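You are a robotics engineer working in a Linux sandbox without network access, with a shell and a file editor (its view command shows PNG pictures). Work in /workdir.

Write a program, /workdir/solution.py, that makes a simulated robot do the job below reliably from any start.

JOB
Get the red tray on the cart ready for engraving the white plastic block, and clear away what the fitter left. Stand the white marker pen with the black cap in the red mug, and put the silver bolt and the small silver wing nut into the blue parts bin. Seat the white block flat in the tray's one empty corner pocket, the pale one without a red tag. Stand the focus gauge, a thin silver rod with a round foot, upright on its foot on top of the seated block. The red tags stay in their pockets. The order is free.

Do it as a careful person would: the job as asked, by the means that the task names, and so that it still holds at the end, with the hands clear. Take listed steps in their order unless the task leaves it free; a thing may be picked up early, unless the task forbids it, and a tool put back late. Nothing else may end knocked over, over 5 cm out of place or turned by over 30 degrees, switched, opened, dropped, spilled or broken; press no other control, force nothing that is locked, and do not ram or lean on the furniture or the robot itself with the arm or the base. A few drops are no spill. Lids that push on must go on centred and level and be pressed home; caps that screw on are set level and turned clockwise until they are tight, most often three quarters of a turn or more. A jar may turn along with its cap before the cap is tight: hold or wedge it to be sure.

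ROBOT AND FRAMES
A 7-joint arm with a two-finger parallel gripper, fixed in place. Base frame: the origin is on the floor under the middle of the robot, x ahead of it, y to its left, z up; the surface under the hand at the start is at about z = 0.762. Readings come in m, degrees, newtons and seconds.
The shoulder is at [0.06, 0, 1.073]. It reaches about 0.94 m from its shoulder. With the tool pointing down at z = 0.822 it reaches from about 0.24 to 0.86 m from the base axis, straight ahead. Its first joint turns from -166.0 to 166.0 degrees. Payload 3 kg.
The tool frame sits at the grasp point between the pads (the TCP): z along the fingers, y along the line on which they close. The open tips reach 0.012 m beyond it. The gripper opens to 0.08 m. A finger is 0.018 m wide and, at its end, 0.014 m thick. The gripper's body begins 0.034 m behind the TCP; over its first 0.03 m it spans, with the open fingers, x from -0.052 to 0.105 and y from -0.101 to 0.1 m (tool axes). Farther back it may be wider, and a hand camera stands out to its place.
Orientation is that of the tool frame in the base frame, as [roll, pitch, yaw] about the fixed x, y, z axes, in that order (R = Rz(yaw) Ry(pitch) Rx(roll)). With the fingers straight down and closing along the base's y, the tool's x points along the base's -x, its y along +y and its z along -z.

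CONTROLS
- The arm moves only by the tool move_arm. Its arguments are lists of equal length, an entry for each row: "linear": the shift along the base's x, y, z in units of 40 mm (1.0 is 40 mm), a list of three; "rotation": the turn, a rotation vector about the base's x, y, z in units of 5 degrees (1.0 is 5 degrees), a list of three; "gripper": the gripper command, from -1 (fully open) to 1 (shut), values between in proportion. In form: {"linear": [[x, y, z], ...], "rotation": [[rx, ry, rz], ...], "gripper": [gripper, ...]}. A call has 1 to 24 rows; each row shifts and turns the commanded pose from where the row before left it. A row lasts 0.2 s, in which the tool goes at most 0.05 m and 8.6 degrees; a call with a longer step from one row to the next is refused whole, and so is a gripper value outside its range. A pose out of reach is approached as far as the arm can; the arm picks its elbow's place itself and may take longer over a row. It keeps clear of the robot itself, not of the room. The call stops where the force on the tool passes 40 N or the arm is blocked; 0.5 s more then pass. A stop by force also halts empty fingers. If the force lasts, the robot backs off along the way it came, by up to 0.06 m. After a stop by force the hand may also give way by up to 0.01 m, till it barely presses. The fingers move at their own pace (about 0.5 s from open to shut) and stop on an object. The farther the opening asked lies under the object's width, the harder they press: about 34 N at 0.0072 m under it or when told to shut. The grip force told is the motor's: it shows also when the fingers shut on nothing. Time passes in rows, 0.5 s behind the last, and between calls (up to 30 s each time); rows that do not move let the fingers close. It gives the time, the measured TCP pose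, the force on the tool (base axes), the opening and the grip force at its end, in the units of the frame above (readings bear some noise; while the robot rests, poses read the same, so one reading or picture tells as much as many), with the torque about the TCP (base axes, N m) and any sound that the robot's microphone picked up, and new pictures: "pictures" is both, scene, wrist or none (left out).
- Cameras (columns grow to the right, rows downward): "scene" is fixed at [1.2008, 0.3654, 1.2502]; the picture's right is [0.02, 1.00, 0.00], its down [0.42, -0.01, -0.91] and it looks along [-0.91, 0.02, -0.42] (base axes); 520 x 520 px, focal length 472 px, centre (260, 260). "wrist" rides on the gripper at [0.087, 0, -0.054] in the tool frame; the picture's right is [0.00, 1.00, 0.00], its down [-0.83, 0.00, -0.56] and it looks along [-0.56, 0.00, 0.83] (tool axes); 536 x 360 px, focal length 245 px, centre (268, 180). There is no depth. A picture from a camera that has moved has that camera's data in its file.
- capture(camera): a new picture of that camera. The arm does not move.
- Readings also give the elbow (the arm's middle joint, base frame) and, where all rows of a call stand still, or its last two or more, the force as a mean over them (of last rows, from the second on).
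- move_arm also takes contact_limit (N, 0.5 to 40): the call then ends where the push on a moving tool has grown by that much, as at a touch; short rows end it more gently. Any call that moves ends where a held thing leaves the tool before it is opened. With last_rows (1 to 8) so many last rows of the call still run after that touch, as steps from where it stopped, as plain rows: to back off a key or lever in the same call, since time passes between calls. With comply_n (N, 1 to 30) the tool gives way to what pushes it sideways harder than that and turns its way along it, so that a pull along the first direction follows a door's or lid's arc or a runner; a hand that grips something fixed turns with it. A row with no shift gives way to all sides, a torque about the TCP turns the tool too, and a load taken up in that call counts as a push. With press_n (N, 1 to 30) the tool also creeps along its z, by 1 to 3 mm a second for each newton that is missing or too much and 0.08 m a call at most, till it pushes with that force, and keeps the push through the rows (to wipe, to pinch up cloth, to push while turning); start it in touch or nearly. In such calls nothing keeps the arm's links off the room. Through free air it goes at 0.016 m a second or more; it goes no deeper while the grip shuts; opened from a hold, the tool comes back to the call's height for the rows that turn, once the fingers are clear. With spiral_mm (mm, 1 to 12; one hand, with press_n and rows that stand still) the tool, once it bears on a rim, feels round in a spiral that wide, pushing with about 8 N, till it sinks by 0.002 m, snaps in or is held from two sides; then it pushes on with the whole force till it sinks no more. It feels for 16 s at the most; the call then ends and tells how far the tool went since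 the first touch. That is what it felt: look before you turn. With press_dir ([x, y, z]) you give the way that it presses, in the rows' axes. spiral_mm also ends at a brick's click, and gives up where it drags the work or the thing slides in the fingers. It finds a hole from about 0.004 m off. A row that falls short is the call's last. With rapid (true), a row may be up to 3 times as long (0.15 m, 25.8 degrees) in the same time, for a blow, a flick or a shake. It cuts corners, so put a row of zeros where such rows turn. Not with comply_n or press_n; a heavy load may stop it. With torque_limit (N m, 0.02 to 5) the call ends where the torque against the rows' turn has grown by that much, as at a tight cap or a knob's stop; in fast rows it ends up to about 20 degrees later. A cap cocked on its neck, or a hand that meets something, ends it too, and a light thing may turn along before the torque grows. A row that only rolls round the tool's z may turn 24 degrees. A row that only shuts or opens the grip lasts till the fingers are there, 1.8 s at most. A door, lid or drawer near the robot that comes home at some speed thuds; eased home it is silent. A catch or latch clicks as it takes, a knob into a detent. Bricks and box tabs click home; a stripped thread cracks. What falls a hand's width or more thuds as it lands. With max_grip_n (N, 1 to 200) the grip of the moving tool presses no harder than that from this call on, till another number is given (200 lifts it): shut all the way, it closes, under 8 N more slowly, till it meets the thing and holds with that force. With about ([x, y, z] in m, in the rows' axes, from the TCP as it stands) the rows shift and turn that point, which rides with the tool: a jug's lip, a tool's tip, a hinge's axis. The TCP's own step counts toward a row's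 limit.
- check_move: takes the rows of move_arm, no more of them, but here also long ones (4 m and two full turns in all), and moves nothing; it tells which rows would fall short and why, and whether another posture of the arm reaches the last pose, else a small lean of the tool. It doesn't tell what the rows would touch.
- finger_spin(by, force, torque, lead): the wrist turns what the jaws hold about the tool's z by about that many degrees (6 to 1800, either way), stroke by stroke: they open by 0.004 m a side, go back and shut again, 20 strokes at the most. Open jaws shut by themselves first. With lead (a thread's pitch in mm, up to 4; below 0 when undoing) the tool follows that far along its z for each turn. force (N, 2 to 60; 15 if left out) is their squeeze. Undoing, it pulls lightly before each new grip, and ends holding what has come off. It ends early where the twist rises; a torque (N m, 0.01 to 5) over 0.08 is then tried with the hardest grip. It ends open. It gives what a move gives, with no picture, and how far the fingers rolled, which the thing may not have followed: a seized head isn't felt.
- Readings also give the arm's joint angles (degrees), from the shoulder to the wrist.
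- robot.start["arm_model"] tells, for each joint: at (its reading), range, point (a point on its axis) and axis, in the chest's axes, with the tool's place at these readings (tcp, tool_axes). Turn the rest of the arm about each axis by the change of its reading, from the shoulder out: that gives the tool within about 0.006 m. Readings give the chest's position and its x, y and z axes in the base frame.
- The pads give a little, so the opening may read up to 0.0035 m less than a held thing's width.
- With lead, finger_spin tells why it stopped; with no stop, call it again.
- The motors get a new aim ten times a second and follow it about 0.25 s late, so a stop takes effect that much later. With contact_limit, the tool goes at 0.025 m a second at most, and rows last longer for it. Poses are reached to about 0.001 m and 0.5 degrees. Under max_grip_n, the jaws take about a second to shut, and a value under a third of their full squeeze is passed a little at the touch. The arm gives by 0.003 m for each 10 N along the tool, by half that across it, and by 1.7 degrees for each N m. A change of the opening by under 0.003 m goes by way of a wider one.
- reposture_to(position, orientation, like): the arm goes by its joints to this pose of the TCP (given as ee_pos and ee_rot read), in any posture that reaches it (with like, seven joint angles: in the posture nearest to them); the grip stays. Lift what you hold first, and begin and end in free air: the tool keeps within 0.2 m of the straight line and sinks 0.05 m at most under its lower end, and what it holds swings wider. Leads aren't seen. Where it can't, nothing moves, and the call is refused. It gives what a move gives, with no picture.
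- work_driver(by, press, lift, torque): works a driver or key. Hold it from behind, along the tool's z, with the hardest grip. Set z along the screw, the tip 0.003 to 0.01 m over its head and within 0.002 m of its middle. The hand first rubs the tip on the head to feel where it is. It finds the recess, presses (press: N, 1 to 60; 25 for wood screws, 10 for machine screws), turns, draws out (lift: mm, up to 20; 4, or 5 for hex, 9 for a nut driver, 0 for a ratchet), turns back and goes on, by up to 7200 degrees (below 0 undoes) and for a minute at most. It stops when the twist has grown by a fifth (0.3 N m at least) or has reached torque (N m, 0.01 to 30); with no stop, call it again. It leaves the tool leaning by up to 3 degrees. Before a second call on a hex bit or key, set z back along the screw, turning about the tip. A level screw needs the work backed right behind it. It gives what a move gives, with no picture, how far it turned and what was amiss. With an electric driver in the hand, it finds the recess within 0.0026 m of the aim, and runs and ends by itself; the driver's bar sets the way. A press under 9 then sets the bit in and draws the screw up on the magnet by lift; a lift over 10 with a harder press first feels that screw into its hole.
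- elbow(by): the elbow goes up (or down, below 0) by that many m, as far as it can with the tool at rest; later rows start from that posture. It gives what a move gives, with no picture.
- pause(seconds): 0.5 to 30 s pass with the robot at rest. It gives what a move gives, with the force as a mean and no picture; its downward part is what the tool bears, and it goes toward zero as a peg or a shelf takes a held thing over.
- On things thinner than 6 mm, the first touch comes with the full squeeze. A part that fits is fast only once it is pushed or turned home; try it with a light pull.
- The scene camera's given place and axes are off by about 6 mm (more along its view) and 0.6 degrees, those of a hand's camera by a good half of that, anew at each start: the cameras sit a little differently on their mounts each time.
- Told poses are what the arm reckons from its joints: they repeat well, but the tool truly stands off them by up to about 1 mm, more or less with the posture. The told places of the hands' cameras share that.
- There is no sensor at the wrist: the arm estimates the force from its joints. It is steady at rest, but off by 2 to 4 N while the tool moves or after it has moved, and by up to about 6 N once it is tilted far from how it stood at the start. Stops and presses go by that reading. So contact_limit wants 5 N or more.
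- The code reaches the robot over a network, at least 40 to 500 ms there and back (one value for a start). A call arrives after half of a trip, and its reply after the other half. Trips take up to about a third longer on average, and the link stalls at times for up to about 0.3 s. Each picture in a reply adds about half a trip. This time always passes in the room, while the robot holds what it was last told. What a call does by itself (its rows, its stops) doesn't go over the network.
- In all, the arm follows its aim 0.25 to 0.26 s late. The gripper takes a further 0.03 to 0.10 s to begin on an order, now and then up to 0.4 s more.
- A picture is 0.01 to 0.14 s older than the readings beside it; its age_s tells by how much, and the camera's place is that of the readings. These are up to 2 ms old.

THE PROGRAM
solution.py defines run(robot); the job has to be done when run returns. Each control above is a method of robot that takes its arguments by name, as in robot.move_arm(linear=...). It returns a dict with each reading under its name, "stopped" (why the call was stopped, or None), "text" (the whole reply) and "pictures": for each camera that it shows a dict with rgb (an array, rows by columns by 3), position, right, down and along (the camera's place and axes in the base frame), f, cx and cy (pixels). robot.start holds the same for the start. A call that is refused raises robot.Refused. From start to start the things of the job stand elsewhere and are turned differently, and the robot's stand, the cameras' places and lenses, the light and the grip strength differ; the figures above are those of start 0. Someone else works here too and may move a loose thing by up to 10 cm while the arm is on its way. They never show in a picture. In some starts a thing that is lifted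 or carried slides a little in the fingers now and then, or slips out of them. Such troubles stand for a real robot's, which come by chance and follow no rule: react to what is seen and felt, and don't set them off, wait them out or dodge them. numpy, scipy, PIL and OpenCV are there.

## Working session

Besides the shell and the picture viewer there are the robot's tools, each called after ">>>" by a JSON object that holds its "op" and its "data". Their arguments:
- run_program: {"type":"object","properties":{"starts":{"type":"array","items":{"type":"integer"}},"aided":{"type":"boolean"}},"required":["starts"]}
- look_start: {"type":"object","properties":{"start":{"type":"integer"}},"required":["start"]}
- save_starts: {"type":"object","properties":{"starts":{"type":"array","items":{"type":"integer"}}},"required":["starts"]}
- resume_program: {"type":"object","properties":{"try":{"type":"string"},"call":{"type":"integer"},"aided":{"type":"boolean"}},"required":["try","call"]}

Start 0 reads:
clock: 0.0
ee_pos: [0.4403, 0.3075, 1.1153]
ee_rot: [179.9, 0.1, -180.0]
force: [0.0, 0.0, 0.0]
moment: [0.0, 0.0, 0.0]
opening: 0.08
grasp_force: 0.1
joint angles: [38.0, -11.9, 0.9, 125.3, 0.2, 66.4, 38.8]
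elbow: [0.0719, 0.0111, 1.3989]
chest position: [0.0, 0.0001, 1.0729]
chest axes: [[1.0, 0.0, 0.0], [0.0, 1.0, 0.0], [0.0, 0.0, 1.0]]
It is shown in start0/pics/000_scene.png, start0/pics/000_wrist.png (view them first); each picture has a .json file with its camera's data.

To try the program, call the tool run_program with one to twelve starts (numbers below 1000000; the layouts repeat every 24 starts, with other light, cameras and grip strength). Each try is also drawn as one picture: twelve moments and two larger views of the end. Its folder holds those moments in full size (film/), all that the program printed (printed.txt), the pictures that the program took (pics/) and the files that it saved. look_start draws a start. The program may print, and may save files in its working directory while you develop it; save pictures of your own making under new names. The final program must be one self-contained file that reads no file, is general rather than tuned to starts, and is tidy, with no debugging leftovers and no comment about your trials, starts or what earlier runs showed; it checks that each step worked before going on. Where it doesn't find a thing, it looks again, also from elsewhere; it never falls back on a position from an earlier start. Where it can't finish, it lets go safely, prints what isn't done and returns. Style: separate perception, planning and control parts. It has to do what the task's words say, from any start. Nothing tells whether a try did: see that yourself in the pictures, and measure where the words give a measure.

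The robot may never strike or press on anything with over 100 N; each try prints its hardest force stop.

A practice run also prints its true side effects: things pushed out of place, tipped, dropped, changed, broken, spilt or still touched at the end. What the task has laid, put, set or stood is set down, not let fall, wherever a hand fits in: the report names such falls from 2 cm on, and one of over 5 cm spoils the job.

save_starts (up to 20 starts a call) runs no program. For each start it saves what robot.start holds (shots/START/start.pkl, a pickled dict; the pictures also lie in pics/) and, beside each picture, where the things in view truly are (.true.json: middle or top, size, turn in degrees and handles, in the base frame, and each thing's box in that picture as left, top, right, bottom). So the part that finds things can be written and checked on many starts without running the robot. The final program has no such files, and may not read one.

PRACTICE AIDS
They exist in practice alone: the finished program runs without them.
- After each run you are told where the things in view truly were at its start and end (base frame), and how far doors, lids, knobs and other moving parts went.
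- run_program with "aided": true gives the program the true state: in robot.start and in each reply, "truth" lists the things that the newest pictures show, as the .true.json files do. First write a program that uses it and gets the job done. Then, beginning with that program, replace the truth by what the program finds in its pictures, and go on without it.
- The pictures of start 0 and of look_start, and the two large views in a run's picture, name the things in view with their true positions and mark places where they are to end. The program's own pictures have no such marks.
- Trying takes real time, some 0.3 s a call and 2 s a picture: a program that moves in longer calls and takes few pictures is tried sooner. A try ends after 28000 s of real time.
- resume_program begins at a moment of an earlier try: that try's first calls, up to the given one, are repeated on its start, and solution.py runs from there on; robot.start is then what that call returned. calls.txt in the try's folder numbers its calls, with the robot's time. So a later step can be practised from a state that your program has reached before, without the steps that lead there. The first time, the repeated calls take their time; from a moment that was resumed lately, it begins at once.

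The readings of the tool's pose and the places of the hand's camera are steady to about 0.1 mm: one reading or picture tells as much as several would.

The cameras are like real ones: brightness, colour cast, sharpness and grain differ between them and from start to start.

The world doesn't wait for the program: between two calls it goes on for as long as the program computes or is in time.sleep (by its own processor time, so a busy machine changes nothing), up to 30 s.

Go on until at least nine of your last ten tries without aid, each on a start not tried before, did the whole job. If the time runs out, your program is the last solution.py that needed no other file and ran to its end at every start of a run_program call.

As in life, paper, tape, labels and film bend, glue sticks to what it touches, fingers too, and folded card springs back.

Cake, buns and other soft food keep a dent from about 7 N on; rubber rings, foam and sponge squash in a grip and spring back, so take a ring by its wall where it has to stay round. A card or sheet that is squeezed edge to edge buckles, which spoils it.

```bash
cd /workdir; ls -laR . | head -50; cat start0/pics/*.json; nproc; free -g; python3 -c "import cv2, scipy, numpy; print(cv2.__version__, scipy.__version__, numpy.__version__)"; pip list 2>/dev/null
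```

```text
.:
total 16
drwxr-xr-x  4 agent agent 4096 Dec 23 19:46 .
drwxr-xr-x 22 root  root  4096 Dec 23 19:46 ..
drwxr-xr-x  2 agent agent 4096 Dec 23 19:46 pics
drwxr-xr-x  3 agent agent 4096 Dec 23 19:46 start0

./pics:
total 8
drwxr-xr-x 2 agent agent 4096 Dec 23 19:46 .
drwxr-xr-x 4 agent agent 4096 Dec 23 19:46 ..

./start0:
total 12
drwxr-xr-x 3 agent agent 4096 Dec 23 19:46 .
drwxr-xr-x 4 agent agent 4096 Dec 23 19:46 ..
drwxr-xr-x 2 agent agent 4096 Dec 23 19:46 pics

./start0/pics:
total 724
drwxr-xr-x 2 agent agent   4096 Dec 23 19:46 .
drwxr-xr-x 3 agent agent   4096 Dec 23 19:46 ..
-rw-r--r-- 1 agent agent    197 Jan  1  1970 000_scene.json
-rw-r--r-- 1 agent agent 438420 Jan  1  1970 000_scene.png
-rw-r--r-- 1 agent agent    195 Jan  1  1970 000_wrist.json
-rw-r--r-- 1 agent agent 282259 Jan  1  1970 000_wrist.png
{"position": [1.2008, 0.3654, 1.2502], "right": [0.0242, 0.9997, 0.0], "down": [0.4214, -0.0102, -0.9068], "along": [-0.9065, 0.0219, -0.4216], "f": 472.5, "cx": 260.0, "cy": 260.0, "age_s": 0.122}{"position": [0.3538, 0.3072, 1.1696], "right": [-0.0015, 1.0, 0.0021], "down": [0.8254, 0.0001, 0.5645], "along": [0.5645, 0.0026, -0.8255], "f": 245.1, "cx": 268.0, "cy": 180.0, "age_s": 0.133}2
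               total        used        free      shared  buff/cache   available
Mem:               3           0           3           0           0           3
Swap:              0           0           0
4.12.0 1.16.1 2.3.5
```

View /workdir/start0/pics/000_scene.png

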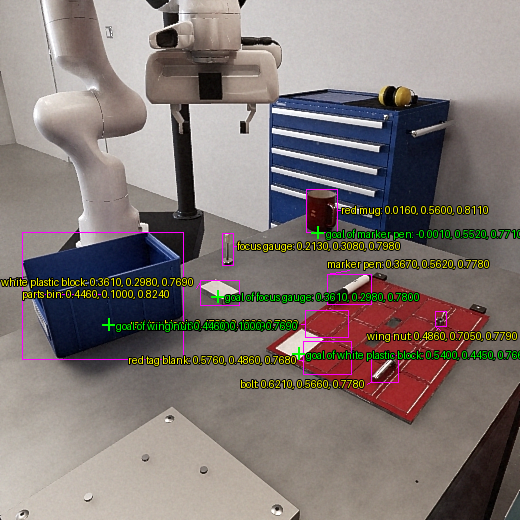

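View /workdir/start0/pics/000_wrist.png

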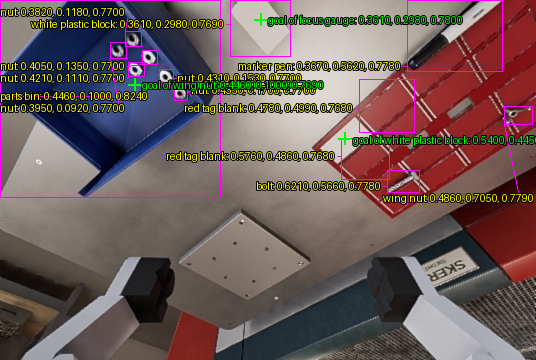

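>>> {"op": "save_starts", "data": {"starts": [0,1,2,3,4,5,6,7,8,9,10,11]}}

```text
shots/0: start.pkl, pics/000_scene.true.json, pics/000_wrist.true.json
shots/1: start.pkl, pics/000_scene.true.json, pics/000_wrist.true.json
shots/2: start.pkl, pics/000_scene.true.json, pics/000_wrist.true.json
shots/3: start.pkl, pics/000_scene.true.json, pics/000_wrist.true.json
shots/4: start.pkl, pics/000_scene.true.json, pics/000_wrist.true.json
shots/5: start.pkl, pics/000_scene.true.json, pics/000_wrist.true.json
shots/6: start.pkl, pics/000_scene.true.json, pics/000_wrist.true.json
shots/7: start.pkl, pics/000_scene.true.json, pics/000_wrist.true.json
shots/8: start.pkl, pics/000_scene.true.json, pics/000_wrist.true.json
shots/9: start.pkl, pics/000_scene.true.json, pics/000_wrist.true.json
shots/10: start.pkl, pics/000_scene.true.json, pics/000_wrist.true.json
shots/11: start.pkl, pics/000_scene.true.json, pics/000_wrist.true.json
```

```bash
cd /workdir; ls -R shots/0; cat shots/0/pics/000_scene.true.json; echo; cat shots/0/pics/000_wrist.true.json; echo; python3 -c "
import pickle
d=pickle.load(open('shots/0/start.pkl','rb'))
for k,v in d.items():
    if k=='pictures':
        for c,p in v.items(): print(c,{a:(b if a!='rgb' else b.shape) for a,b in p.items()})
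    else: print(k,repr(v))
"
```

```text
shots/0:
pics
start.pkl

shots/0/pics:
000_scene.json
000_scene.png
000_scene.true.json
000_wrist.json
000_wrist.png
000_wrist.true.json
{"time_s": 0.0, "things": [{"name": "marker pen", "centre": [0.367, 0.562, 0.778], "size": [0.135, 0.02, 0.018], "yaw": -45.0, "tilt": 0, "foot_top_z": [0.769, 0.787], "box": [327, 274, 371, 304]}, {"name": "red mug", "centre": [0.016, 0.56, 0.811], "size": [0.115, 0.076, 0.097], "yaw": 24.0, "tilt": 0, "foot_top_z": [0.762, 0.859], "handles": [[0.063, 0.58, 0.817]], "box": [306, 189, 337, 232]}, {"name": "bolt", "centre": [0.621, 0.566, 0.778], "size": [0.058, 0.02, 0.017], "yaw": -45.0, "tilt": 0, "foot_top_z": [0.769, 0.787], "box": [371, 355, 398, 382]}, {"name": "parts bin", "centre": [0.446, 0.1, 0.824], "size": [0.15, 0.235, 0.125], "yaw": 33.0, "tilt": 0, "foot_top_z": [0.762, 0.887], "handles": [[0.509, 0.004, 0.827]], "box": [22, 232, 183, 359]}, {"name": "wing nut", "centre": [0.486, 0.705, 0.779], "size": [0.038, 0.012, 0.019], "yaw": -45.0, "tilt": 0, "foot_top_z": [0.769, 0.788], "box": [435, 311, 446, 326]}, {"name": "white plastic block", "centre": [0.361, 0.298, 0.769], "size": [0.072, 0.044, 0.015], "yaw": 43.0, "tilt": 0, "foot_top_z": [0.762, 0.777], "box": [200, 280, 239, 305]}, {"name": "red tray corner pocket", "top": [0.54, 0.445, 0.766], "size": [0.077, 0.049], "yaw": -42.0}, {"name": "focus gauge", "centre": [0.213, 0.308, 0.798], "size": [0.026, 0.026, 0.072], "yaw": -21.0, "tilt": 0, "foot_top_z": [0.762, 0.834], "box": [222, 233, 233, 265]}, {"name": "nut", "centre": [0.455, 0.17, 0.77], "size": [0.019, 0.016, 0.008], "yaw": 171.0, "tilt": 0, "foot_top_z": [0.766, 0.774]}, {"name": "nut", "centre": [0.431, 0.153, 0.77], "size": [0.019, 0.016, 0.008], "yaw": 132.0, "tilt":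 0, "foot_top_z": [0.766, 0.774]}, {"name": "nut", "centre": [0.405, 0.135, 0.77], "size": [0.019, 0.016, 0.008], "yaw": 143.0, "tilt": 0, "foot_top_z": [0.766, 0.774]}, {"name": "nut", "centre": [0.421, 0.111, 0.77], "size": [0.019, 0.016, 0.008], "yaw": 138.0, "tilt": 0, "foot_top_z": [0.766, 0.774]}, {"name": "nut", "centre": [0.382, 0.118, 0.77], "size": [0.019, 0.016, 0.008], "yaw": 154.0, "tilt": 0, "foot_top_z": [0.766, 0.774]}, {"name": "red tag blank", "centre": [0.478, 0.499, 0.768], "size": [0.074, 0.046, 0.003], "yaw": -42.0, "tilt": 0, "foot_top_z": [0.766, 0.769], "box": [305, 310, 348, 337]}, {"name": "nut", "centre": [0.395, 0.092, 0.77], "size": [0.019, 0.016, 0.008], "yaw": 171.0, "tilt": 0, "foot_top_z": [0.766, 0.774]}, {"name": "red tag blank", "centre": [0.576, 0.486, 0.768], "size": [0.074, 0.046, 0.003], "yaw": -42.0, "tilt": 0, "foot_top_z": [0.766, 0.769], "box": [303, 341, 351, 374]}]}
{"time_s": 0.0, "things": [{"name": "marker pen", "centre": [0.367, 0.562, 0.778], "size": [0.135, 0.02, 0.018], "yaw": -45.0, "tilt": 0, "foot_top_z": [0.769, 0.787], "box": [407, 0, 502, 71]}, {"name": "red mug", "centre": [0.016, 0.56, 0.811], "size": [0.115, 0.076, 0.097], "yaw": 24.0, "tilt": 0, "foot_top_z": [0.762, 0.859], "handles": [[0.063, 0.58, 0.817]]}, {"name": "bolt", "centre": [0.621, 0.566, 0.778], "size": [0.058, 0.02, 0.017], "yaw": -45.0, "tilt": 0, "foot_top_z": [0.769, 0.787], "box": [387, 170, 419, 192]}, {"name": "parts bin", "centre": [0.446, 0.1, 0.824], "size": [0.15, 0.235, 0.125], "yaw": 33.0, "tilt": 0, "foot_top_z": [0.762, 0.887], "handles": [[0.509, 0.004, 0.827]], "box": [0, 0, 220, 197]}, {"name": "wing nut", "centre": [0.486, 0.705, 0.779], "size": [0.038, 0.012, 0.019], "yaw": -45.0, "tilt": 0, "foot_top_z": [0.769, 0.788], "box":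 [504, 106, 532, 124]}, {"name": "white plastic block", "centre": [0.361, 0.298, 0.769], "size": [0.072, 0.044, 0.015], "yaw": 43.0, "tilt": 0, "foot_top_z": [0.762, 0.777], "box": [230, 0, 290, 56]}, {"name": "red tray corner pocket", "top": [0.54, 0.445, 0.766], "size": [0.077, 0.049], "yaw": -42.0}, {"name": "focus gauge", "centre": [0.213, 0.308, 0.798], "size": [0.026, 0.026, 0.072], "yaw": -21.0, "tilt": 0, "foot_top_z": [0.762, 0.834]}, {"name": "nut", "centre": [0.455, 0.17, 0.77], "size": [0.019, 0.016, 0.008], "yaw": 171.0, "tilt": 0, "foot_top_z": [0.766, 0.774], "box": [174, 86, 187, 100]}, {"name": "nut", "centre": [0.431, 0.153, 0.77], "size": [0.019, 0.016, 0.008], "yaw": 132.0, "tilt": 0, "foot_top_z": [0.766, 0.774], "box": [159, 69, 173, 84]}, {"name": "nut", "centre": [0.405, 0.135, 0.77], "size": [0.019, 0.016, 0.008], "yaw": 143.0, "tilt": 0, "foot_top_z": [0.766, 0.774], "box": [142, 50, 157, 64]}, {"name": "nut", "centre": [0.421, 0.111, 0.77], "size": [0.019, 0.016, 0.008], "yaw": 138.0, "tilt": 0, "foot_top_z": [0.766, 0.774], "box": [128, 62, 144, 76]}, {"name": "nut", "centre": [0.382, 0.118, 0.77], "size": [0.019, 0.016, 0.008], "yaw": 154.0, "tilt": 0, "foot_top_z": [0.766, 0.774], "box": [125, 31, 141, 46]}, {"name": "red tag blank", "centre": [0.478, 0.499, 0.768], "size": [0.074, 0.046, 0.003], "yaw": -42.0, "tilt": 0, "foot_top_z": [0.766, 0.769], "box": [359, 79, 414, 132]}, {"name": "nut", "centre": [0.395, 0.092, 0.77], "size": [0.019, 0.016, 0.008], "yaw": 171.0, "tilt": 0, "foot_top_z": [0.766, 0.774], "box": [110, 42, 126, 58]}, {"name": "red tag blank", "centre": [0.576, 0.486, 0.768], "size": [0.074, 0.046, 0.003], "yaw": -42.0, "tilt": 0, "foot_top_z": [0.766, 0.769], "box": [341, 138, 389, 179]}]}
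stopped None
text 'clock: 0.0\nee_pos: [0.4403, 0.3075, 1.1153]\nee_rot: [179.9, 0.1, -180.0]\nforce: [0.0, 0.0, 0.0]\nmoment: [0.0, 0.0, 0.0]\nopening: 0.08\ngrasp_force: 0.1\njoint angles: [38.0, -11.9, 0.9, 125.3, 0.2, 66.4, 38.8]\nelbow: [0.0719, 0.0111, 1.3989]\nchest position: [0.0, 0.0001, 1.0729]\nchest axes: [[1.0, 0.0, 0.0], [0.0, 1.0, 0.0], [0.0, 0.0, 1.0]]'
clock 0.0
ee_pos [0.4403, 0.3075, 1.1153]
ee_rot [179.9, 0.1, -180.0]
force [0.0, 0.0, 0.0]
moment [0.0, 0.0, 0.0]
opening 0.08
grasp_force 0.1
joint angles [38.0, -11.9, 0.9, 125.3, 0.2, 66.4, 38.8]
elbow [0.0719, 0.0111, 1.3989]
chest position [0.0, 0.0001, 1.0729]
chest axes [[1.0, 0.0, 0.0], [0.0, 1.0, 0.0], [0.0, 0.0, 1.0]]
scene {'position': array([1.2008, 0.3654, 1.2502]), 'right': array([0.0242, 0.9997, 0.    ]), 'down': array([ 0.4214, -0.0102, -0.9068]), 'along': array([-0.9065,  0.0219, -0.4216]), 'f': 472.5, 'cx': 260.0, 'cy': 260.0, 'age_s': 0.122, 'rgb': (520, 520, 3)}
wrist {'position': array([0.3538, 0.3072, 1.1696]), 'right': array([-0.0015,  1.    ,  0.0021]), 'down': array([8.254e-01, 1.000e-04, 5.645e-01]), 'along': array([ 0.5645,  0.0026, -0.8255]), 'f': 245.1, 'cx': 268.0, 'cy': 180.0, 'age_s': 0.133, 'rgb': (360, 536, 3)}
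arm_model {'at': [37.98, -11.89, 0.9, 125.32, 0.22, 66.44, 38.77], 'range': [[-164.0, 164.0], [-99.0, 99.0], [-164.0, 164.0], [6.0, 174.0], [-164.0, 164.0], [-33.0, 179.0], [-209.0, 119.0]], 'point': [[0.06, 0.0, 0.0], [0.06, 0.0, 0.0], [0.0087, -0.0401, 0.3092], [0.0715, 0.0106, 0.3262], [0.3716, 0.2521, 0.2492], [0.3716, 0.2521, 0.2492], [0.4404, 0.3074, 0.1424]], 'axis': [[0.0, 0.0, 1.0], [-0.6154, 0.7882, 0.0], [-0.1624, -0.1268, 0.9786], [-0.6274, 0.7787, -0.0032], [0.7153, 0.5746, -0.3977], [-0.6262, 0.7797, 0.0003], [0.0016, 0.0017, -1.0]], 'slides': [False, False, False, False, False, False, False], 'tcp': [0.4405, 0.3075, 0.0424], 'tool_axes': [[-1.0, 0.0, -0.0016], [0.0, 1.0, 0.0017], [0.0016, 0.0017, -1.0]]}
```

>>> {"op": "save_starts", "data": {"starts": [12,13,14,15,16,17,18,19,20,21,22,23]}}

```text
shots/12: start.pkl, pics/000_scene.true.json, pics/000_wrist.true.json
shots/13: start.pkl, pics/000_scene.true.json, pics/000_wrist.true.json
shots/14: start.pkl, pics/000_scene.true.json, pics/000_wrist.true.json
shots/15: start.pkl, pics/000_scene.true.json, pics/000_wrist.true.json
shots/16: start.pkl, pics/000_scene.true.json, pics/000_wrist.true.json
shots/17: start.pkl, pics/000_scene.true.json, pics/000_wrist.true.json
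shots/18: start.pkl, pics/000_scene.true.json, pics/000_wrist.true.json
shots/19: start.pkl, pics/000_scene.true.json, pics/000_wrist.true.json
shots/20: start.pkl, pics/000_scene.true.json, pics/000_wrist.true.json
shots/21: start.pkl, pics/000_scene.true.json, pics/000_wrist.true.json
shots/22: start.pkl, pics/000_scene.true.json, pics/000_wrist.true.json
shots/23: start.pkl, pics/000_scene.true.json, pics/000_wrist.true.json
```

```bash
cd /workdir; mkdir -p dev; cat > dev/mont.py <<'E'
import pickle, numpy as np, cv2, json
from PIL import Image
for g in range(4):
    ims=[]
    for s in range(g*6,g*6+6):
        d=pickle.load(open(f'shots/{s}/start.pkl','rb'))
        im=d['pictures']['scene']['rgb'].copy()
        cv2.putText(im,str(s),(5,25),0,0.9,(255,255,0),2)
        ims.append(im)
    Image.fromarray(np.vstack([np.hstack(ims[:3]),np.hstack(ims[3:])])).save(f'dev/scene{g}.png')
for s in range(24):
    d=pickle.load(open(f'shots/{s}/start.pkl','rb'))
    t={}
    for c in('scene','wrist'):
        for x in json.load(open(f'shots/{s}/pics/000_{c}.true.json'))['things']:
            t.setdefault(x['name'],x)
    print(s,d['ee_pos'],d['ee_rot'],d['pictures']['scene']['position'],d['pictures']['scene']['f'],d['pictures']['wrist']['f'], d['chest position'])
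    for n in sorted(t):
        x=t[n]
        if n in('nut','red tag blank'): continue
        print('    ',n[:12].ljust(12),x.get('centre',x.get('top')),x['size'],x['yaw'],x.get('handles',''))
E
python3 dev/mont.py
```

```text
0 [0.4403, 0.3075, 1.1153] [179.9, 0.1, -180.0] [1.2008 0.3654 1.2502] 472.5 245.1 [0.0, 0.0001, 1.0729]
     bolt         [0.621, 0.566, 0.778] [0.058, 0.02, 0.017] -45.0 
     focus gauge  [0.213, 0.308, 0.798] [0.026, 0.026, 0.072] -21.0 
     marker pen   [0.367, 0.562, 0.778] [0.135, 0.02, 0.018] -45.0 
     parts bin    [0.446, 0.1, 0.824] [0.15, 0.235, 0.125] 33.0 [[0.509, 0.004, 0.827]]
     red mug      [0.016, 0.56, 0.811] [0.115, 0.076, 0.097] 24.0 [[0.063, 0.58, 0.817]]
     red tray cor [0.54, 0.445, 0.766] [0.077, 0.049] -42.0 
     white plasti [0.361, 0.298, 0.769] [0.072, 0.044, 0.015] 43.0 
     wing nut     [0.486, 0.705, 0.779] [0.038, 0.012, 0.019] -45.0 
1 [0.4232, 0.1523, 1.1451] [-180.0, 0.0, 180.0] [1.0527 0.8561 1.2233] 432.8 245.1 [-0.0003, 0.0001, 1.073]
     bolt         [0.586, 0.601, 0.778] [0.058, 0.02, 0.017] -45.0 
     focus gauge  [0.414, 0.397, 0.798] [0.026, 0.026, 0.072] 124.0 
     marker pen   [0.332, 0.597, 0.778] [0.135, 0.02, 0.018] -45.0 
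     parts bin    [0.556, 0.185, 0.824] [0.15, 0.235, 0.125] 87.0 [[0.67, 0.18, 0.827]]
     red mug      [0.081, 0.668, 0.811] [0.115, 0.076, 0.097] 41.0 [[0.119, 0.701, 0.817]]
     red tray cor [0.504, 0.48, 0.766] [0.077, 0.049] -42.0 
     white plasti [0.221, 0.345, 0.769] [0.072, 0.044, 0.015] -50.0 
     wing nut     [0.451, 0.74, 0.779] [0.038, 0.012, 0.019] -45.0 
2 [0.485, 0.2384, 1.1546] [179.9, 0.0, 179.9] [-0.4354  0.4374  1.1904] 594.7 245.1 [-0.0001, 0.0001, 1.0731]
     bolt         [0.586, 0.601, 0.778] [0.058, 0.02, 0.017] -45.0 
     focus gauge  [0.328, 0.386, 0.798] [0.026, 0.026, 0.072] 74.0 
     marker pen   [0.332, 0.597, 0.778] [0.135, 0.02, 0.018] -45.0 
     parts bin    [0.67, 0.133, 0.824] [0.15, 0.235, 0.125] 34.0 [[0.735, 0.038, 0.827]]
     red mug      [0.128, 0.637, 0.811] [0.115, 0.076, 0.097] -137.0 [[0.091, 0.603, 0.817]]
     red tray cor [0.504, 0.48, 0.766] [0.077, 0.049] -42.0 
     white plasti [0.363, 0.456, 0.769] [0.072, 0.044, 0.015] -9.0 
     wing nut     [0.451, 0.74, 0.779] [0.038, 0.012, 0.019] -45.0 
3 [0.1895, 0.5067, 1.1929] [180.0, 0.0, -179.9] [0.9173 1.0733 1.1036] 573.2 245.1 [-0.0001, -0.0001, 1.0729]
     bolt         [0.621, 0.566, 0.778] [0.058, 0.02, 0.017] -45.0 
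     focus gauge  [0.347, 0.214, 0.798] [0.026, 0.026, 0.072] -133.0 
     marker pen   [0.367, 0.562, 0.778] [0.135, 0.02, 0.018] -45.0 
     parts bin    [0.559, 0.095, 0.824] [0.15, 0.235, 0.125] -38.0 [[0.488, 0.005, 0.827]]
     red mug      [0.23, 0.334, 0.811] [0.115, 0.076, 0.097] -129.0 [[0.198, 0.295, 0.817]]
     red tray cor [0.54, 0.445, 0.766] [0.077, 0.049] -42.0 
     white plasti [0.504, 0.286, 0.769] [0.072, 0.044, 0.015] -46.0 
     wing nut     [0.486, 0.705, 0.779] [0.038, 0.012, 0.019] -45.0 
4 [0.345, 0.2518, 1.1566] [180.0, 0.0, 180.0] [ 0.5706 -1.03    1.2243] 616.9 245.1 [-0.0, 0.0001, 1.0731]
     bolt         [0.789, -0.039, 0.778] [0.058, 0.02, 0.017] -90.0 
     focus gauge  [0.327, -0.136, 0.798] [0.026, 0.026, 0.072] 107.0 
     marker pen   [0.607, 0.137, 0.778] [0.135, 0.02, 0.018] -90.0 
     parts bin    [0.42, -0.48, 0.824] [0.15, 0.235, 0.125] 108.0 [[0.529, -0.444, 0.827]]
     red mug      [0.466, 0.255, 0.811] [0.115, 0.076, 0.097] -8.0 [[0.516, 0.248, 0.817]]
     red tray cor [0.646, -0.067, 0.766] [0.077, 0.049] -87.0 
     white plasti [0.526, 0.027, 0.769] [0.072, 0.044, 0.015] -1.0 
     wing nut     [0.792, 0.155, 0.779] [0.038, 0.012, 0.019] -90.0 
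5 [0.1629, 0.4461, 1.1354] [180.0, 0.0, 180.0] [0.7401 1.1027 1.253 ] 552.1 245.1 [0.0, 0.0001, 1.0731]
     bolt         [0.621, 0.566, 0.778] [0.058, 0.02, 0.017] -45.0 
     focus gauge  [0.356, 0.401, 0.798] [0.026, 0.026, 0.072] -130.0 
     marker pen   [0.367, 0.562, 0.778] [0.135, 0.02, 0.018] -45.0 
     parts bin    [0.564, 0.043, 0.824] [0.15, 0.235, 0.125] 75.0 [[0.674, 0.013, 0.827]]
     red mug      [0.231, 0.378, 0.811] [0.115, 0.076, 0.097] -37.0 [[0.271, 0.347, 0.817]]
     red tray cor [0.54, 0.445, 0.766] [0.077, 0.049] -41.0 
     white plasti [0.488, 0.243, 0.769] [0.072, 0.044, 0.015] 148.0 
     wing nut     [0.486, 0.705, 0.779] [0.038, 0.012, 0.019] -45.0 
6 [0.3775, -0.2966, 1.1961] [-180.0, 0.0, -180.0] [0.9023 0.7364 1.1946] 468.9 245.1 [-0.0001, -0.0001, 1.0731]
     bolt         [0.839, -0.089, 0.778] [0.058, 0.02, 0.017] -90.0 
     focus gauge  [0.323, 0.027, 0.798] [0.026, 0.026, 0.072] 27.0 
     marker pen   [0.657, 0.088, 0.778] [0.135, 0.02, 0.018] -90.0 
     parts bin    [0.391, -0.392, 0.824] [0.15, 0.235, 0.125] 162.0 [[0.426, -0.283, 0.827]]
     red mug      [0.382, 0.265, 0.811] [0.115, 0.076, 0.097] 159.0 [[0.335, 0.283, 0.817]]
     red tray cor [0.696, -0.117, 0.766] [0.077, 0.049] -87.0 
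     white plasti [0.478, -0.207, 0.769] [0.072, 0.044, 0.015] -86.0 
     wing nut     [0.842, 0.105, 0.779] [0.038, 0.012, 0.019] -90.0 
7 [0.4574, 0.1717, 1.1404] [180.0, 0.0, -179.9] [-0.4786  0.3583  1.1221] 624.6 245.1 [0.0, 0.0001, 1.073]
     bolt         [0.621, 0.566, 0.778] [0.058, 0.02, 0.017] -45.0 
     focus gauge  [0.303, 0.292, 0.798] [0.026, 0.026, 0.072] 124.0 
     marker pen   [0.367, 0.562, 0.778] [0.135, 0.02, 0.018] -45.0 
     parts bin    [0.508, 0.173, 0.824] [0.15, 0.235, 0.125] 127.0 [[0.599, 0.242, 0.827]]
     red mug      [0.058, 0.493, 0.811] [0.115, 0.076, 0.097] -162.0 [[0.01, 0.478, 0.817]]
     red tray cor [0.54, 0.445, 0.766] [0.077, 0.049] -41.0 
     white plasti [0.36, 0.35, 0.769] [0.072, 0.044, 0.015] -5.0 
     wing nut     [0.486, 0.705, 0.779] [0.038, 0.012, 0.019] -45.0 
8 [0.0071, 0.5068, 1.1125] [180.0, 0.0, -179.9] [-0.4742  0.4209  1.1466] 531.7 245.1 [0.0001, 0.0001, 1.0731]
     bolt         [0.621, 0.566, 0.778] [0.058, 0.02, 0.017] -45.0 
     focus gauge  [0.227, 0.327, 0.798] [0.026, 0.026, 0.072] -116.0 
     marker pen   [0.367, 0.562, 0.778] [0.135, 0.02, 0.018] -45.0 
     parts bin    [0.525, 0.036, 0.824] [0.15, 0.235, 0.125] 66.0 [[0.63, -0.011, 0.827]]
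     red mug      [0.082, 0.439, 0.811] [0.115, 0.076, 0.097] -45.0 [[0.118, 0.403, 0.817]]
     red tray cor [0.54, 0.445, 0.766] [0.077, 0.049] -42.0 
     white plasti [0.429, 0.257, 0.769] [0.072, 0.044, 0.015] 34.0 
     wing nut     [0.486, 0.705, 0.779] [0.038, 0.012, 0.019] -45.0 
9 [0.3469, -0.1437, 1.139] [180.0, -0.1, 180.0] [0.6149 0.3674 1.2476] 535.6 245.1 [-0.0002, -0.0001, 1.0732]
     bolt         [0.531, -0.656, 0.778] [0.058, 0.02, 0.017] -135.0 
     focus gauge  [0.289, -0.278, 0.798] [0.026, 0.026, 0.072] 102.0 
     marker pen   [0.527, -0.403, 0.778] [0.135, 0.02, 0.018] -135.0 
     parts bin    [0.094, -0.647, 0.824] [0.15, 0.235, 0.125] 138.0 [[0.171, -0.562, 0.827]]
     red mug      [0.485, -0.083, 0.811] [0.115, 0.076, 0.097] -42.0 [[0.522, -0.117, 0.817]]
     red tray cor [0.41, -0.575, 0.766] [0.077, 0.049] -131.0 
     white plasti [0.218, -0.513, 0.769] [0.072, 0.044, 0.015] 110.0 
     wing nut     [0.67, -0.521, 0.779] [0.038, 0.012, 0.019] -135.0 
10 [0.4253, 0.0863, 1.1882] [179.9, -0.1, -180.0] [ 0.7591 -0.9254  1.1603] 520.7 245.1 [0.0, 0.0, 1.073]
     bolt         [0.839, -0.039, 0.778] [0.058, 0.02, 0.017] -90.0 
     focus gauge  [0.436, 0.016, 0.798] [0.026, 0.026, 0.072] -40.0 
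     marker pen   [0.657, 0.138, 0.778] [0.135, 0.02, 0.018] -90.0 
     parts bin    [0.532, -0.322, 0.824] [0.15, 0.235, 0.125] -176.0 [[0.524, -0.208, 0.827]]
     red mug      [0.396, 0.308, 0.811] [0.115, 0.076, 0.097] 92.0 [[0.395, 0.358, 0.817]]
     red tray cor [0.696, -0.067, 0.766] [0.077, 0.049] -87.0 
     white plasti [0.507, 0.038, 0.769] [0.072, 0.044, 0.015] -111.0 
     wing nut     [0.842, 0.155, 0.779] [0.038, 0.012, 0.019] -90.0 
11 [0.289, 0.4791, 1.1406] [-179.8, 0.0, 179.9] [0.9453 0.9984 1.1934] 561.3 245.1 [0.0001, 0.0002, 1.0731]
     bolt         [0.586, 0.601, 0.778] [0.058, 0.02, 0.017] -45.0 
     focus gauge  [0.336, 0.199, 0.798] [0.026, 0.026, 0.072] 91.0 
     marker pen   [0.332, 0.597, 0.778] [0.135, 0.02, 0.018] -45.0 
     parts bin    [0.487, 0.159, 0.824] [0.15, 0.235, 0.125] -57.0 [[0.391, 0.097, 0.827]]
     red mug      [0.175, 0.317, 0.811] [0.115, 0.076, 0.097] 146.0 [[0.133, 0.345, 0.817]]
     red tray     [0.474, 0.632, 0.765] [0.345, 0.257, 0.007] -42.0 
     red tray cor [0.504, 0.48, 0.766] [0.077, 0.049] -42.0 
     white plasti [0.284, 0.39, 0.769] [0.072, 0.044, 0.015] 172.0 
     wing nut     [0.451, 0.74, 0.779] [0.038, 0.012, 0.019] -45.0 
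12 [0.362, 0.1025, 1.179] [-179.9, 0.0, 180.0] [0.3315 0.8054 1.3338] 632.9 245.1 [-0.0001, -0.0, 1.073]
     bolt         [0.789, -0.089, 0.778] [0.058, 0.02, 0.017] -90.0 
     focus gauge  [0.41, 0.049, 0.798] [0.026, 0.026, 0.072] -58.0 
     marker pen   [0.607, 0.087, 0.778] [0.135, 0.02, 0.018] -90.0 
     parts bin    [0.405, -0.325, 0.824] [0.15, 0.235, 0.125] 16.0 [[0.437, -0.435, 0.827]]
     red mug      [0.313, 0.312, 0.811] [0.115, 0.076, 0.097] 95.0 [[0.308, 0.363, 0.817]]
     red tray cor [0.646, -0.117, 0.766] [0.077, 0.049] -87.0 
     white plasti [0.623, -0.26, 0.769] [0.072, 0.044, 0.015] 128.0 
     wing nut     [0.792, 0.105, 0.779] [0.038, 0.012, 0.019] -90.0 
13 [0.3439, -0.2518, 1.1741] [-180.0, 0.0, 180.0] [-0.1441 -0.9917  1.3286] 563.0 245.1 [-0.0, -0.0002, 1.073]
     bolt         [0.566, -0.55, 0.778] [0.058, 0.02, 0.017] -135.0 
     focus gauge  [0.329, -0.371, 0.798] [0.026, 0.026, 0.072] 8.0 
     marker pen   [0.562, -0.297, 0.778] [0.135, 0.02, 0.018] -135.0 
     parts bin    [0.04, -0.458, 0.824] [0.15, 0.235, 0.125] 40.0 [[0.113, -0.546, 0.827]]
     red mug      [0.544, -0.032, 0.811] [0.115, 0.076, 0.097] 113.0 [[0.524, 0.015, 0.817]]
     red tray cor [0.445, -0.469, 0.766] [0.077, 0.049] -131.0 
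     white plasti [0.265, -0.422, 0.769] [0.072, 0.044, 0.015] -160.0 
     wing nut     [0.705, -0.415, 0.779] [0.038, 0.012, 0.019] -135.0 
14 [0.3548, 0.1805, 1.1494] [-180.0, 0.0, 180.0] [0.1973 0.7499 1.2775] 515.0 245.1 [-0.0001, 0.0, 1.073]
     bolt         [0.789, 0.011, 0.778] [0.058, 0.02, 0.017] -90.0 
     focus gauge  [0.494, 0.024, 0.798] [0.026, 0.026, 0.072] -46.0 
     marker pen   [0.607, 0.188, 0.778] [0.135, 0.02, 0.018] -90.0 
     parts bin    [0.378, -0.365, 0.824] [0.15, 0.235, 0.125] 40.0 [[0.451, -0.453, 0.827]]
     red mug      [0.397, 0.324, 0.811] [0.115, 0.076, 0.097] 93.0 [[0.395, 0.374, 0.817]]
     red tray cor [0.646, -0.017, 0.766] [0.077, 0.049] -87.0 
     white plasti [0.373, -0.007, 0.769] [0.072, 0.044, 0.015] 6.0 
     wing nut     [0.792, 0.205, 0.779] [0.038, 0.012, 0.019] -90.0 
15 [0.5355, 0.0218, 1.1515] [-180.0, 0.0, 180.0] [-0.2859  0.9725  1.2448] 586.0 245.1 [0.0002, -0.0001, 1.073]
     bolt         [0.621, 0.566, 0.778] [0.058, 0.02, 0.017] -45.0 
     focus gauge  [0.423, 0.158, 0.798] [0.026, 0.026, 0.072] -170.0 
     marker pen   [0.367, 0.562, 0.778] [0.135, 0.02, 0.018] -45.0 
     parts bin    [0.679, -0.006, 0.824] [0.15, 0.235, 0.125] -32.0 [[0.619, -0.103, 0.827]]
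     red mug      [0.071, 0.666, 0.811] [0.115, 0.076, 0.097] -125.0 [[0.043, 0.625, 0.817]]
     red tray cor [0.54, 0.445, 0.766] [0.077, 0.049] -42.0 
     white plasti [0.523, 0.291, 0.769] [0.072, 0.044, 0.015] -14.0 
     wing nut     [0.486, 0.705, 0.779] [0.038, 0.012, 0.019] -45.0 
16 [0.3302, 0.3393, 1.1215] [-179.9, 0.0, 180.0] [0.697  0.8045 1.2847] 448.3 245.1 [0.0001, 0.0, 1.0731]
     bolt         [0.839, 0.011, 0.778] [0.058, 0.02, 0.017] -90.0 
     focus gauge  [0.548, 0.096, 0.798] [0.026, 0.026, 0.072] 167.0 
     marker pen   [0.657, 0.187, 0.778] [0.135, 0.02, 0.018] -90.0 
     parts bin    [0.531, -0.303, 0.824] [0.15, 0.235, 0.125] -21.0 [[0.49, -0.41, 0.827]]
     red mug      [0.339, 0.263, 0.811] [0.115, 0.076, 0.097] -117.0 [[0.316, 0.219, 0.817]]
     red tray cor [0.696, -0.017, 0.766] [0.077, 0.049] -87.0 
     white plasti [0.56, -0.125, 0.769] [0.072, 0.044, 0.015] 4.0 
     wing nut     [0.842, 0.205, 0.779] [0.038, 0.012, 0.019] -90.0 
17 [0.3894, 0.2523, 1.1736] [180.0, 0.0, -180.0] [-0.3671  0.4382  1.2031] 530.5 245.1 [0.0, -0.0001, 1.073]
     bolt         [0.586, 0.601, 0.778] [0.058, 0.02, 0.017] -45.0 
     focus gauge  [0.304, 0.255, 0.798] [0.026, 0.026, 0.072] 7.0 
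     marker pen   [0.332, 0.598, 0.778] [0.135, 0.02, 0.018] -45.0 
     parts bin    [0.617, 0.142, 0.824] [0.15, 0.235, 0.125] 110.0 [[0.724, 0.181, 0.827]]
     red mug      [0.353, 0.442, 0.811] [0.115, 0.076, 0.097] 95.0 [[0.348, 0.492, 0.817]]
     red tray cor [0.504, 0.48, 0.766] [0.077, 0.049] -41.0 
     white plasti [0.478, 0.34, 0.769] [0.072, 0.044, 0.015] 73.0 
     wing nut     [0.45, 0.74, 0.779] [0.038, 0.012, 0.019] -45.0 
18 [0.3951, 0.344, 1.2014] [-180.0, 0.0, -180.0] [-0.4064  0.3479  1.2657] 516.8 245.1 [-0.0, 0.0001, 1.0731]
     bolt         [0.657, 0.53, 0.778] [0.058, 0.02, 0.017] -45.0 
     focus gauge  [0.445, 0.202, 0.798] [0.026, 0.026, 0.072] 63.0 
     marker pen   [0.403, 0.527, 0.778] [0.135, 0.02, 0.018] -45.0 
     parts bin    [0.694, -0.068, 0.824] [0.15, 0.235, 0.125] 36.0 [[0.762, -0.16, 0.827]]
     red mug      [0.25, 0.408, 0.811] [0.115, 0.076, 0.097] -10.0 [[0.299, 0.399, 0.817]]
     red tray cor [0.575, 0.409, 0.766] [0.077, 0.049] -42.0 
     white plasti [0.303, 0.239, 0.769] [0.072, 0.044, 0.015] 25.0 
     wing nut     [0.521, 0.669, 0.779] [0.038, 0.012, 0.019] -45.0 
19 [0.4657, 0.2534, 1.1681] [180.0, 0.0, 179.9] [ 1.3345 -0.0735  1.1151] 498.3 245.1 [0.0, -0.0, 1.073]
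     bolt         [0.789, -0.039, 0.778] [0.058, 0.02, 0.017] -90.0 
     focus gauge  [0.446, -0.113, 0.798] [0.026, 0.026, 0.072] 100.0 
     marker pen   [0.607, 0.137, 0.778] [0.135, 0.02, 0.018] -90.0 
     parts bin    [0.486, -0.285, 0.824] [0.15, 0.235, 0.125] 77.0 [[0.597, -0.311, 0.827]]
     red mug      [0.36, 0.184, 0.811] [0.115, 0.076, 0.097] -126.0 [[0.331, 0.143, 0.817]]
     red tray cor [0.646, -0.067, 0.766] [0.077, 0.049] -87.0 
     white plasti [0.377, -0.016, 0.769] [0.072, 0.044, 0.015] 167.0 
     wing nut     [0.792, 0.155, 0.779] [0.038, 0.012, 0.019] -90.0 
20 [0.4484, 0.2517, 1.1692] [180.0, 0.1, 179.9] [-0.0506  0.6396  1.1091] 526.1 245.1 [-0.0001, 0.0001, 1.0731]
     bolt         [0.789, -0.039, 0.778] [0.058, 0.02, 0.017] -90.0 
     focus gauge  [0.382, -0.122, 0.798] [0.026, 0.026, 0.072] 155.0 
     marker pen   [0.607, 0.137, 0.778] [0.135, 0.02, 0.018] -90.0 
     parts bin    [0.423, -0.34, 0.824] [0.15, 0.235, 0.125] 130.0 [[0.511, -0.267, 0.827]]
     red mug      [0.506, 0.329, 0.811] [0.115, 0.076, 0.097] -108.0 [[0.491, 0.281, 0.817]]
     red tray cor [0.646, -0.067, 0.766] [0.077, 0.049] -87.0 
     white plasti [0.488, 0.023, 0.769] [0.072, 0.044, 0.015] -60.0 
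     wing nut     [0.792, 0.155, 0.779] [0.038, 0.012, 0.019] -90.0 
21 [0.5303, 0.0041, 1.1774] [180.0, 0.0, -180.0] [ 1.2942 -0.2594  1.1112] 481.0 245.1 [0.0001, -0.0, 1.0728]
     bolt         [0.789, 0.011, 0.778] [0.058, 0.02, 0.017] -90.0 
     focus gauge  [0.446, 0.146, 0.798] [0.026, 0.026, 0.072] 110.0 
     marker pen   [0.607, 0.187, 0.778] [0.135, 0.02, 0.018] -90.0 
     parts bin    [0.367, -0.214, 0.824] [0.15, 0.235, 0.125] 112.0 [[0.473, -0.171, 0.827]]
     red mug      [0.367, 0.337, 0.811] [0.115, 0.076, 0.097] -90.0 [[0.367, 0.287, 0.817]]
     red tray cor [0.646, -0.017, 0.766] [0.077, 0.049] -87.0 
     white plasti [0.438, 0.012, 0.769] [0.072, 0.044, 0.015] -170.0 
     wing nut     [0.792, 0.205, 0.779] [0.038, 0.012, 0.019] -90.0 
22 [0.3727, -0.0859, 1.1996] [180.0, 0.0, -180.0] [-0.0539  1.0467  1.4039] 714.3 245.1 [-0.0001, 0.0001, 1.0729]
     bolt         [0.839, -0.089, 0.778] [0.058, 0.02, 0.017] -90.0 
     focus gauge  [0.584, 0.006, 0.798] [0.026, 0.026, 0.072] 112.0 
     marker pen   [0.657, 0.087, 0.778] [0.135, 0.02, 0.018] -90.0 
     parts bin    [0.488, -0.441, 0.824] [0.15, 0.235, 0.125] -148.0 [[0.427, -0.344, 0.827]]
     red mug      [0.419, 0.365, 0.811] [0.115, 0.076, 0.097] 92.0 [[0.417, 0.415, 0.817]]
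     red tray cor [0.696, -0.117, 0.766] [0.077, 0.049] -87.0 
     white plasti [0.425, -0.063, 0.769] [0.072, 0.044, 0.015] 155.0 
     wing nut     [0.842, 0.105, 0.779] [0.038, 0.012, 0.019] -90.0 
23 [0.4033, 0.0194, 1.136] [-179.9, 0.0, 180.0] [0.1054 0.8724 1.2081] 527.6 245.1 [-0.0001, 0.0001, 1.073]
     bolt         [0.889, 0.011, 0.778] [0.058, 0.02, 0.017] -90.0 
     focus gauge  [0.522, -0.121, 0.798] [0.026, 0.026, 0.072] 133.0 
     marker pen   [0.707, 0.188, 0.778] [0.135, 0.02, 0.018] -90.0 
     parts bin    [0.531, -0.344, 0.824] [0.15, 0.235, 0.125] -40.0 [[0.457, -0.432, 0.827]]
     red mug      [0.453, 0.471, 0.811] [0.115, 0.076, 0.097] -55.0 [[0.481, 0.429, 0.817]]
     red tray cor [0.746, -0.017, 0.766] [0.077, 0.049] -87.0 
     white plasti [0.454, 0.035, 0.769] [0.072, 0.044, 0.015] -111.0 
     wing nut     [0.892, 0.205, 0.779] [0.038, 0.012, 0.019] -90.0 
```

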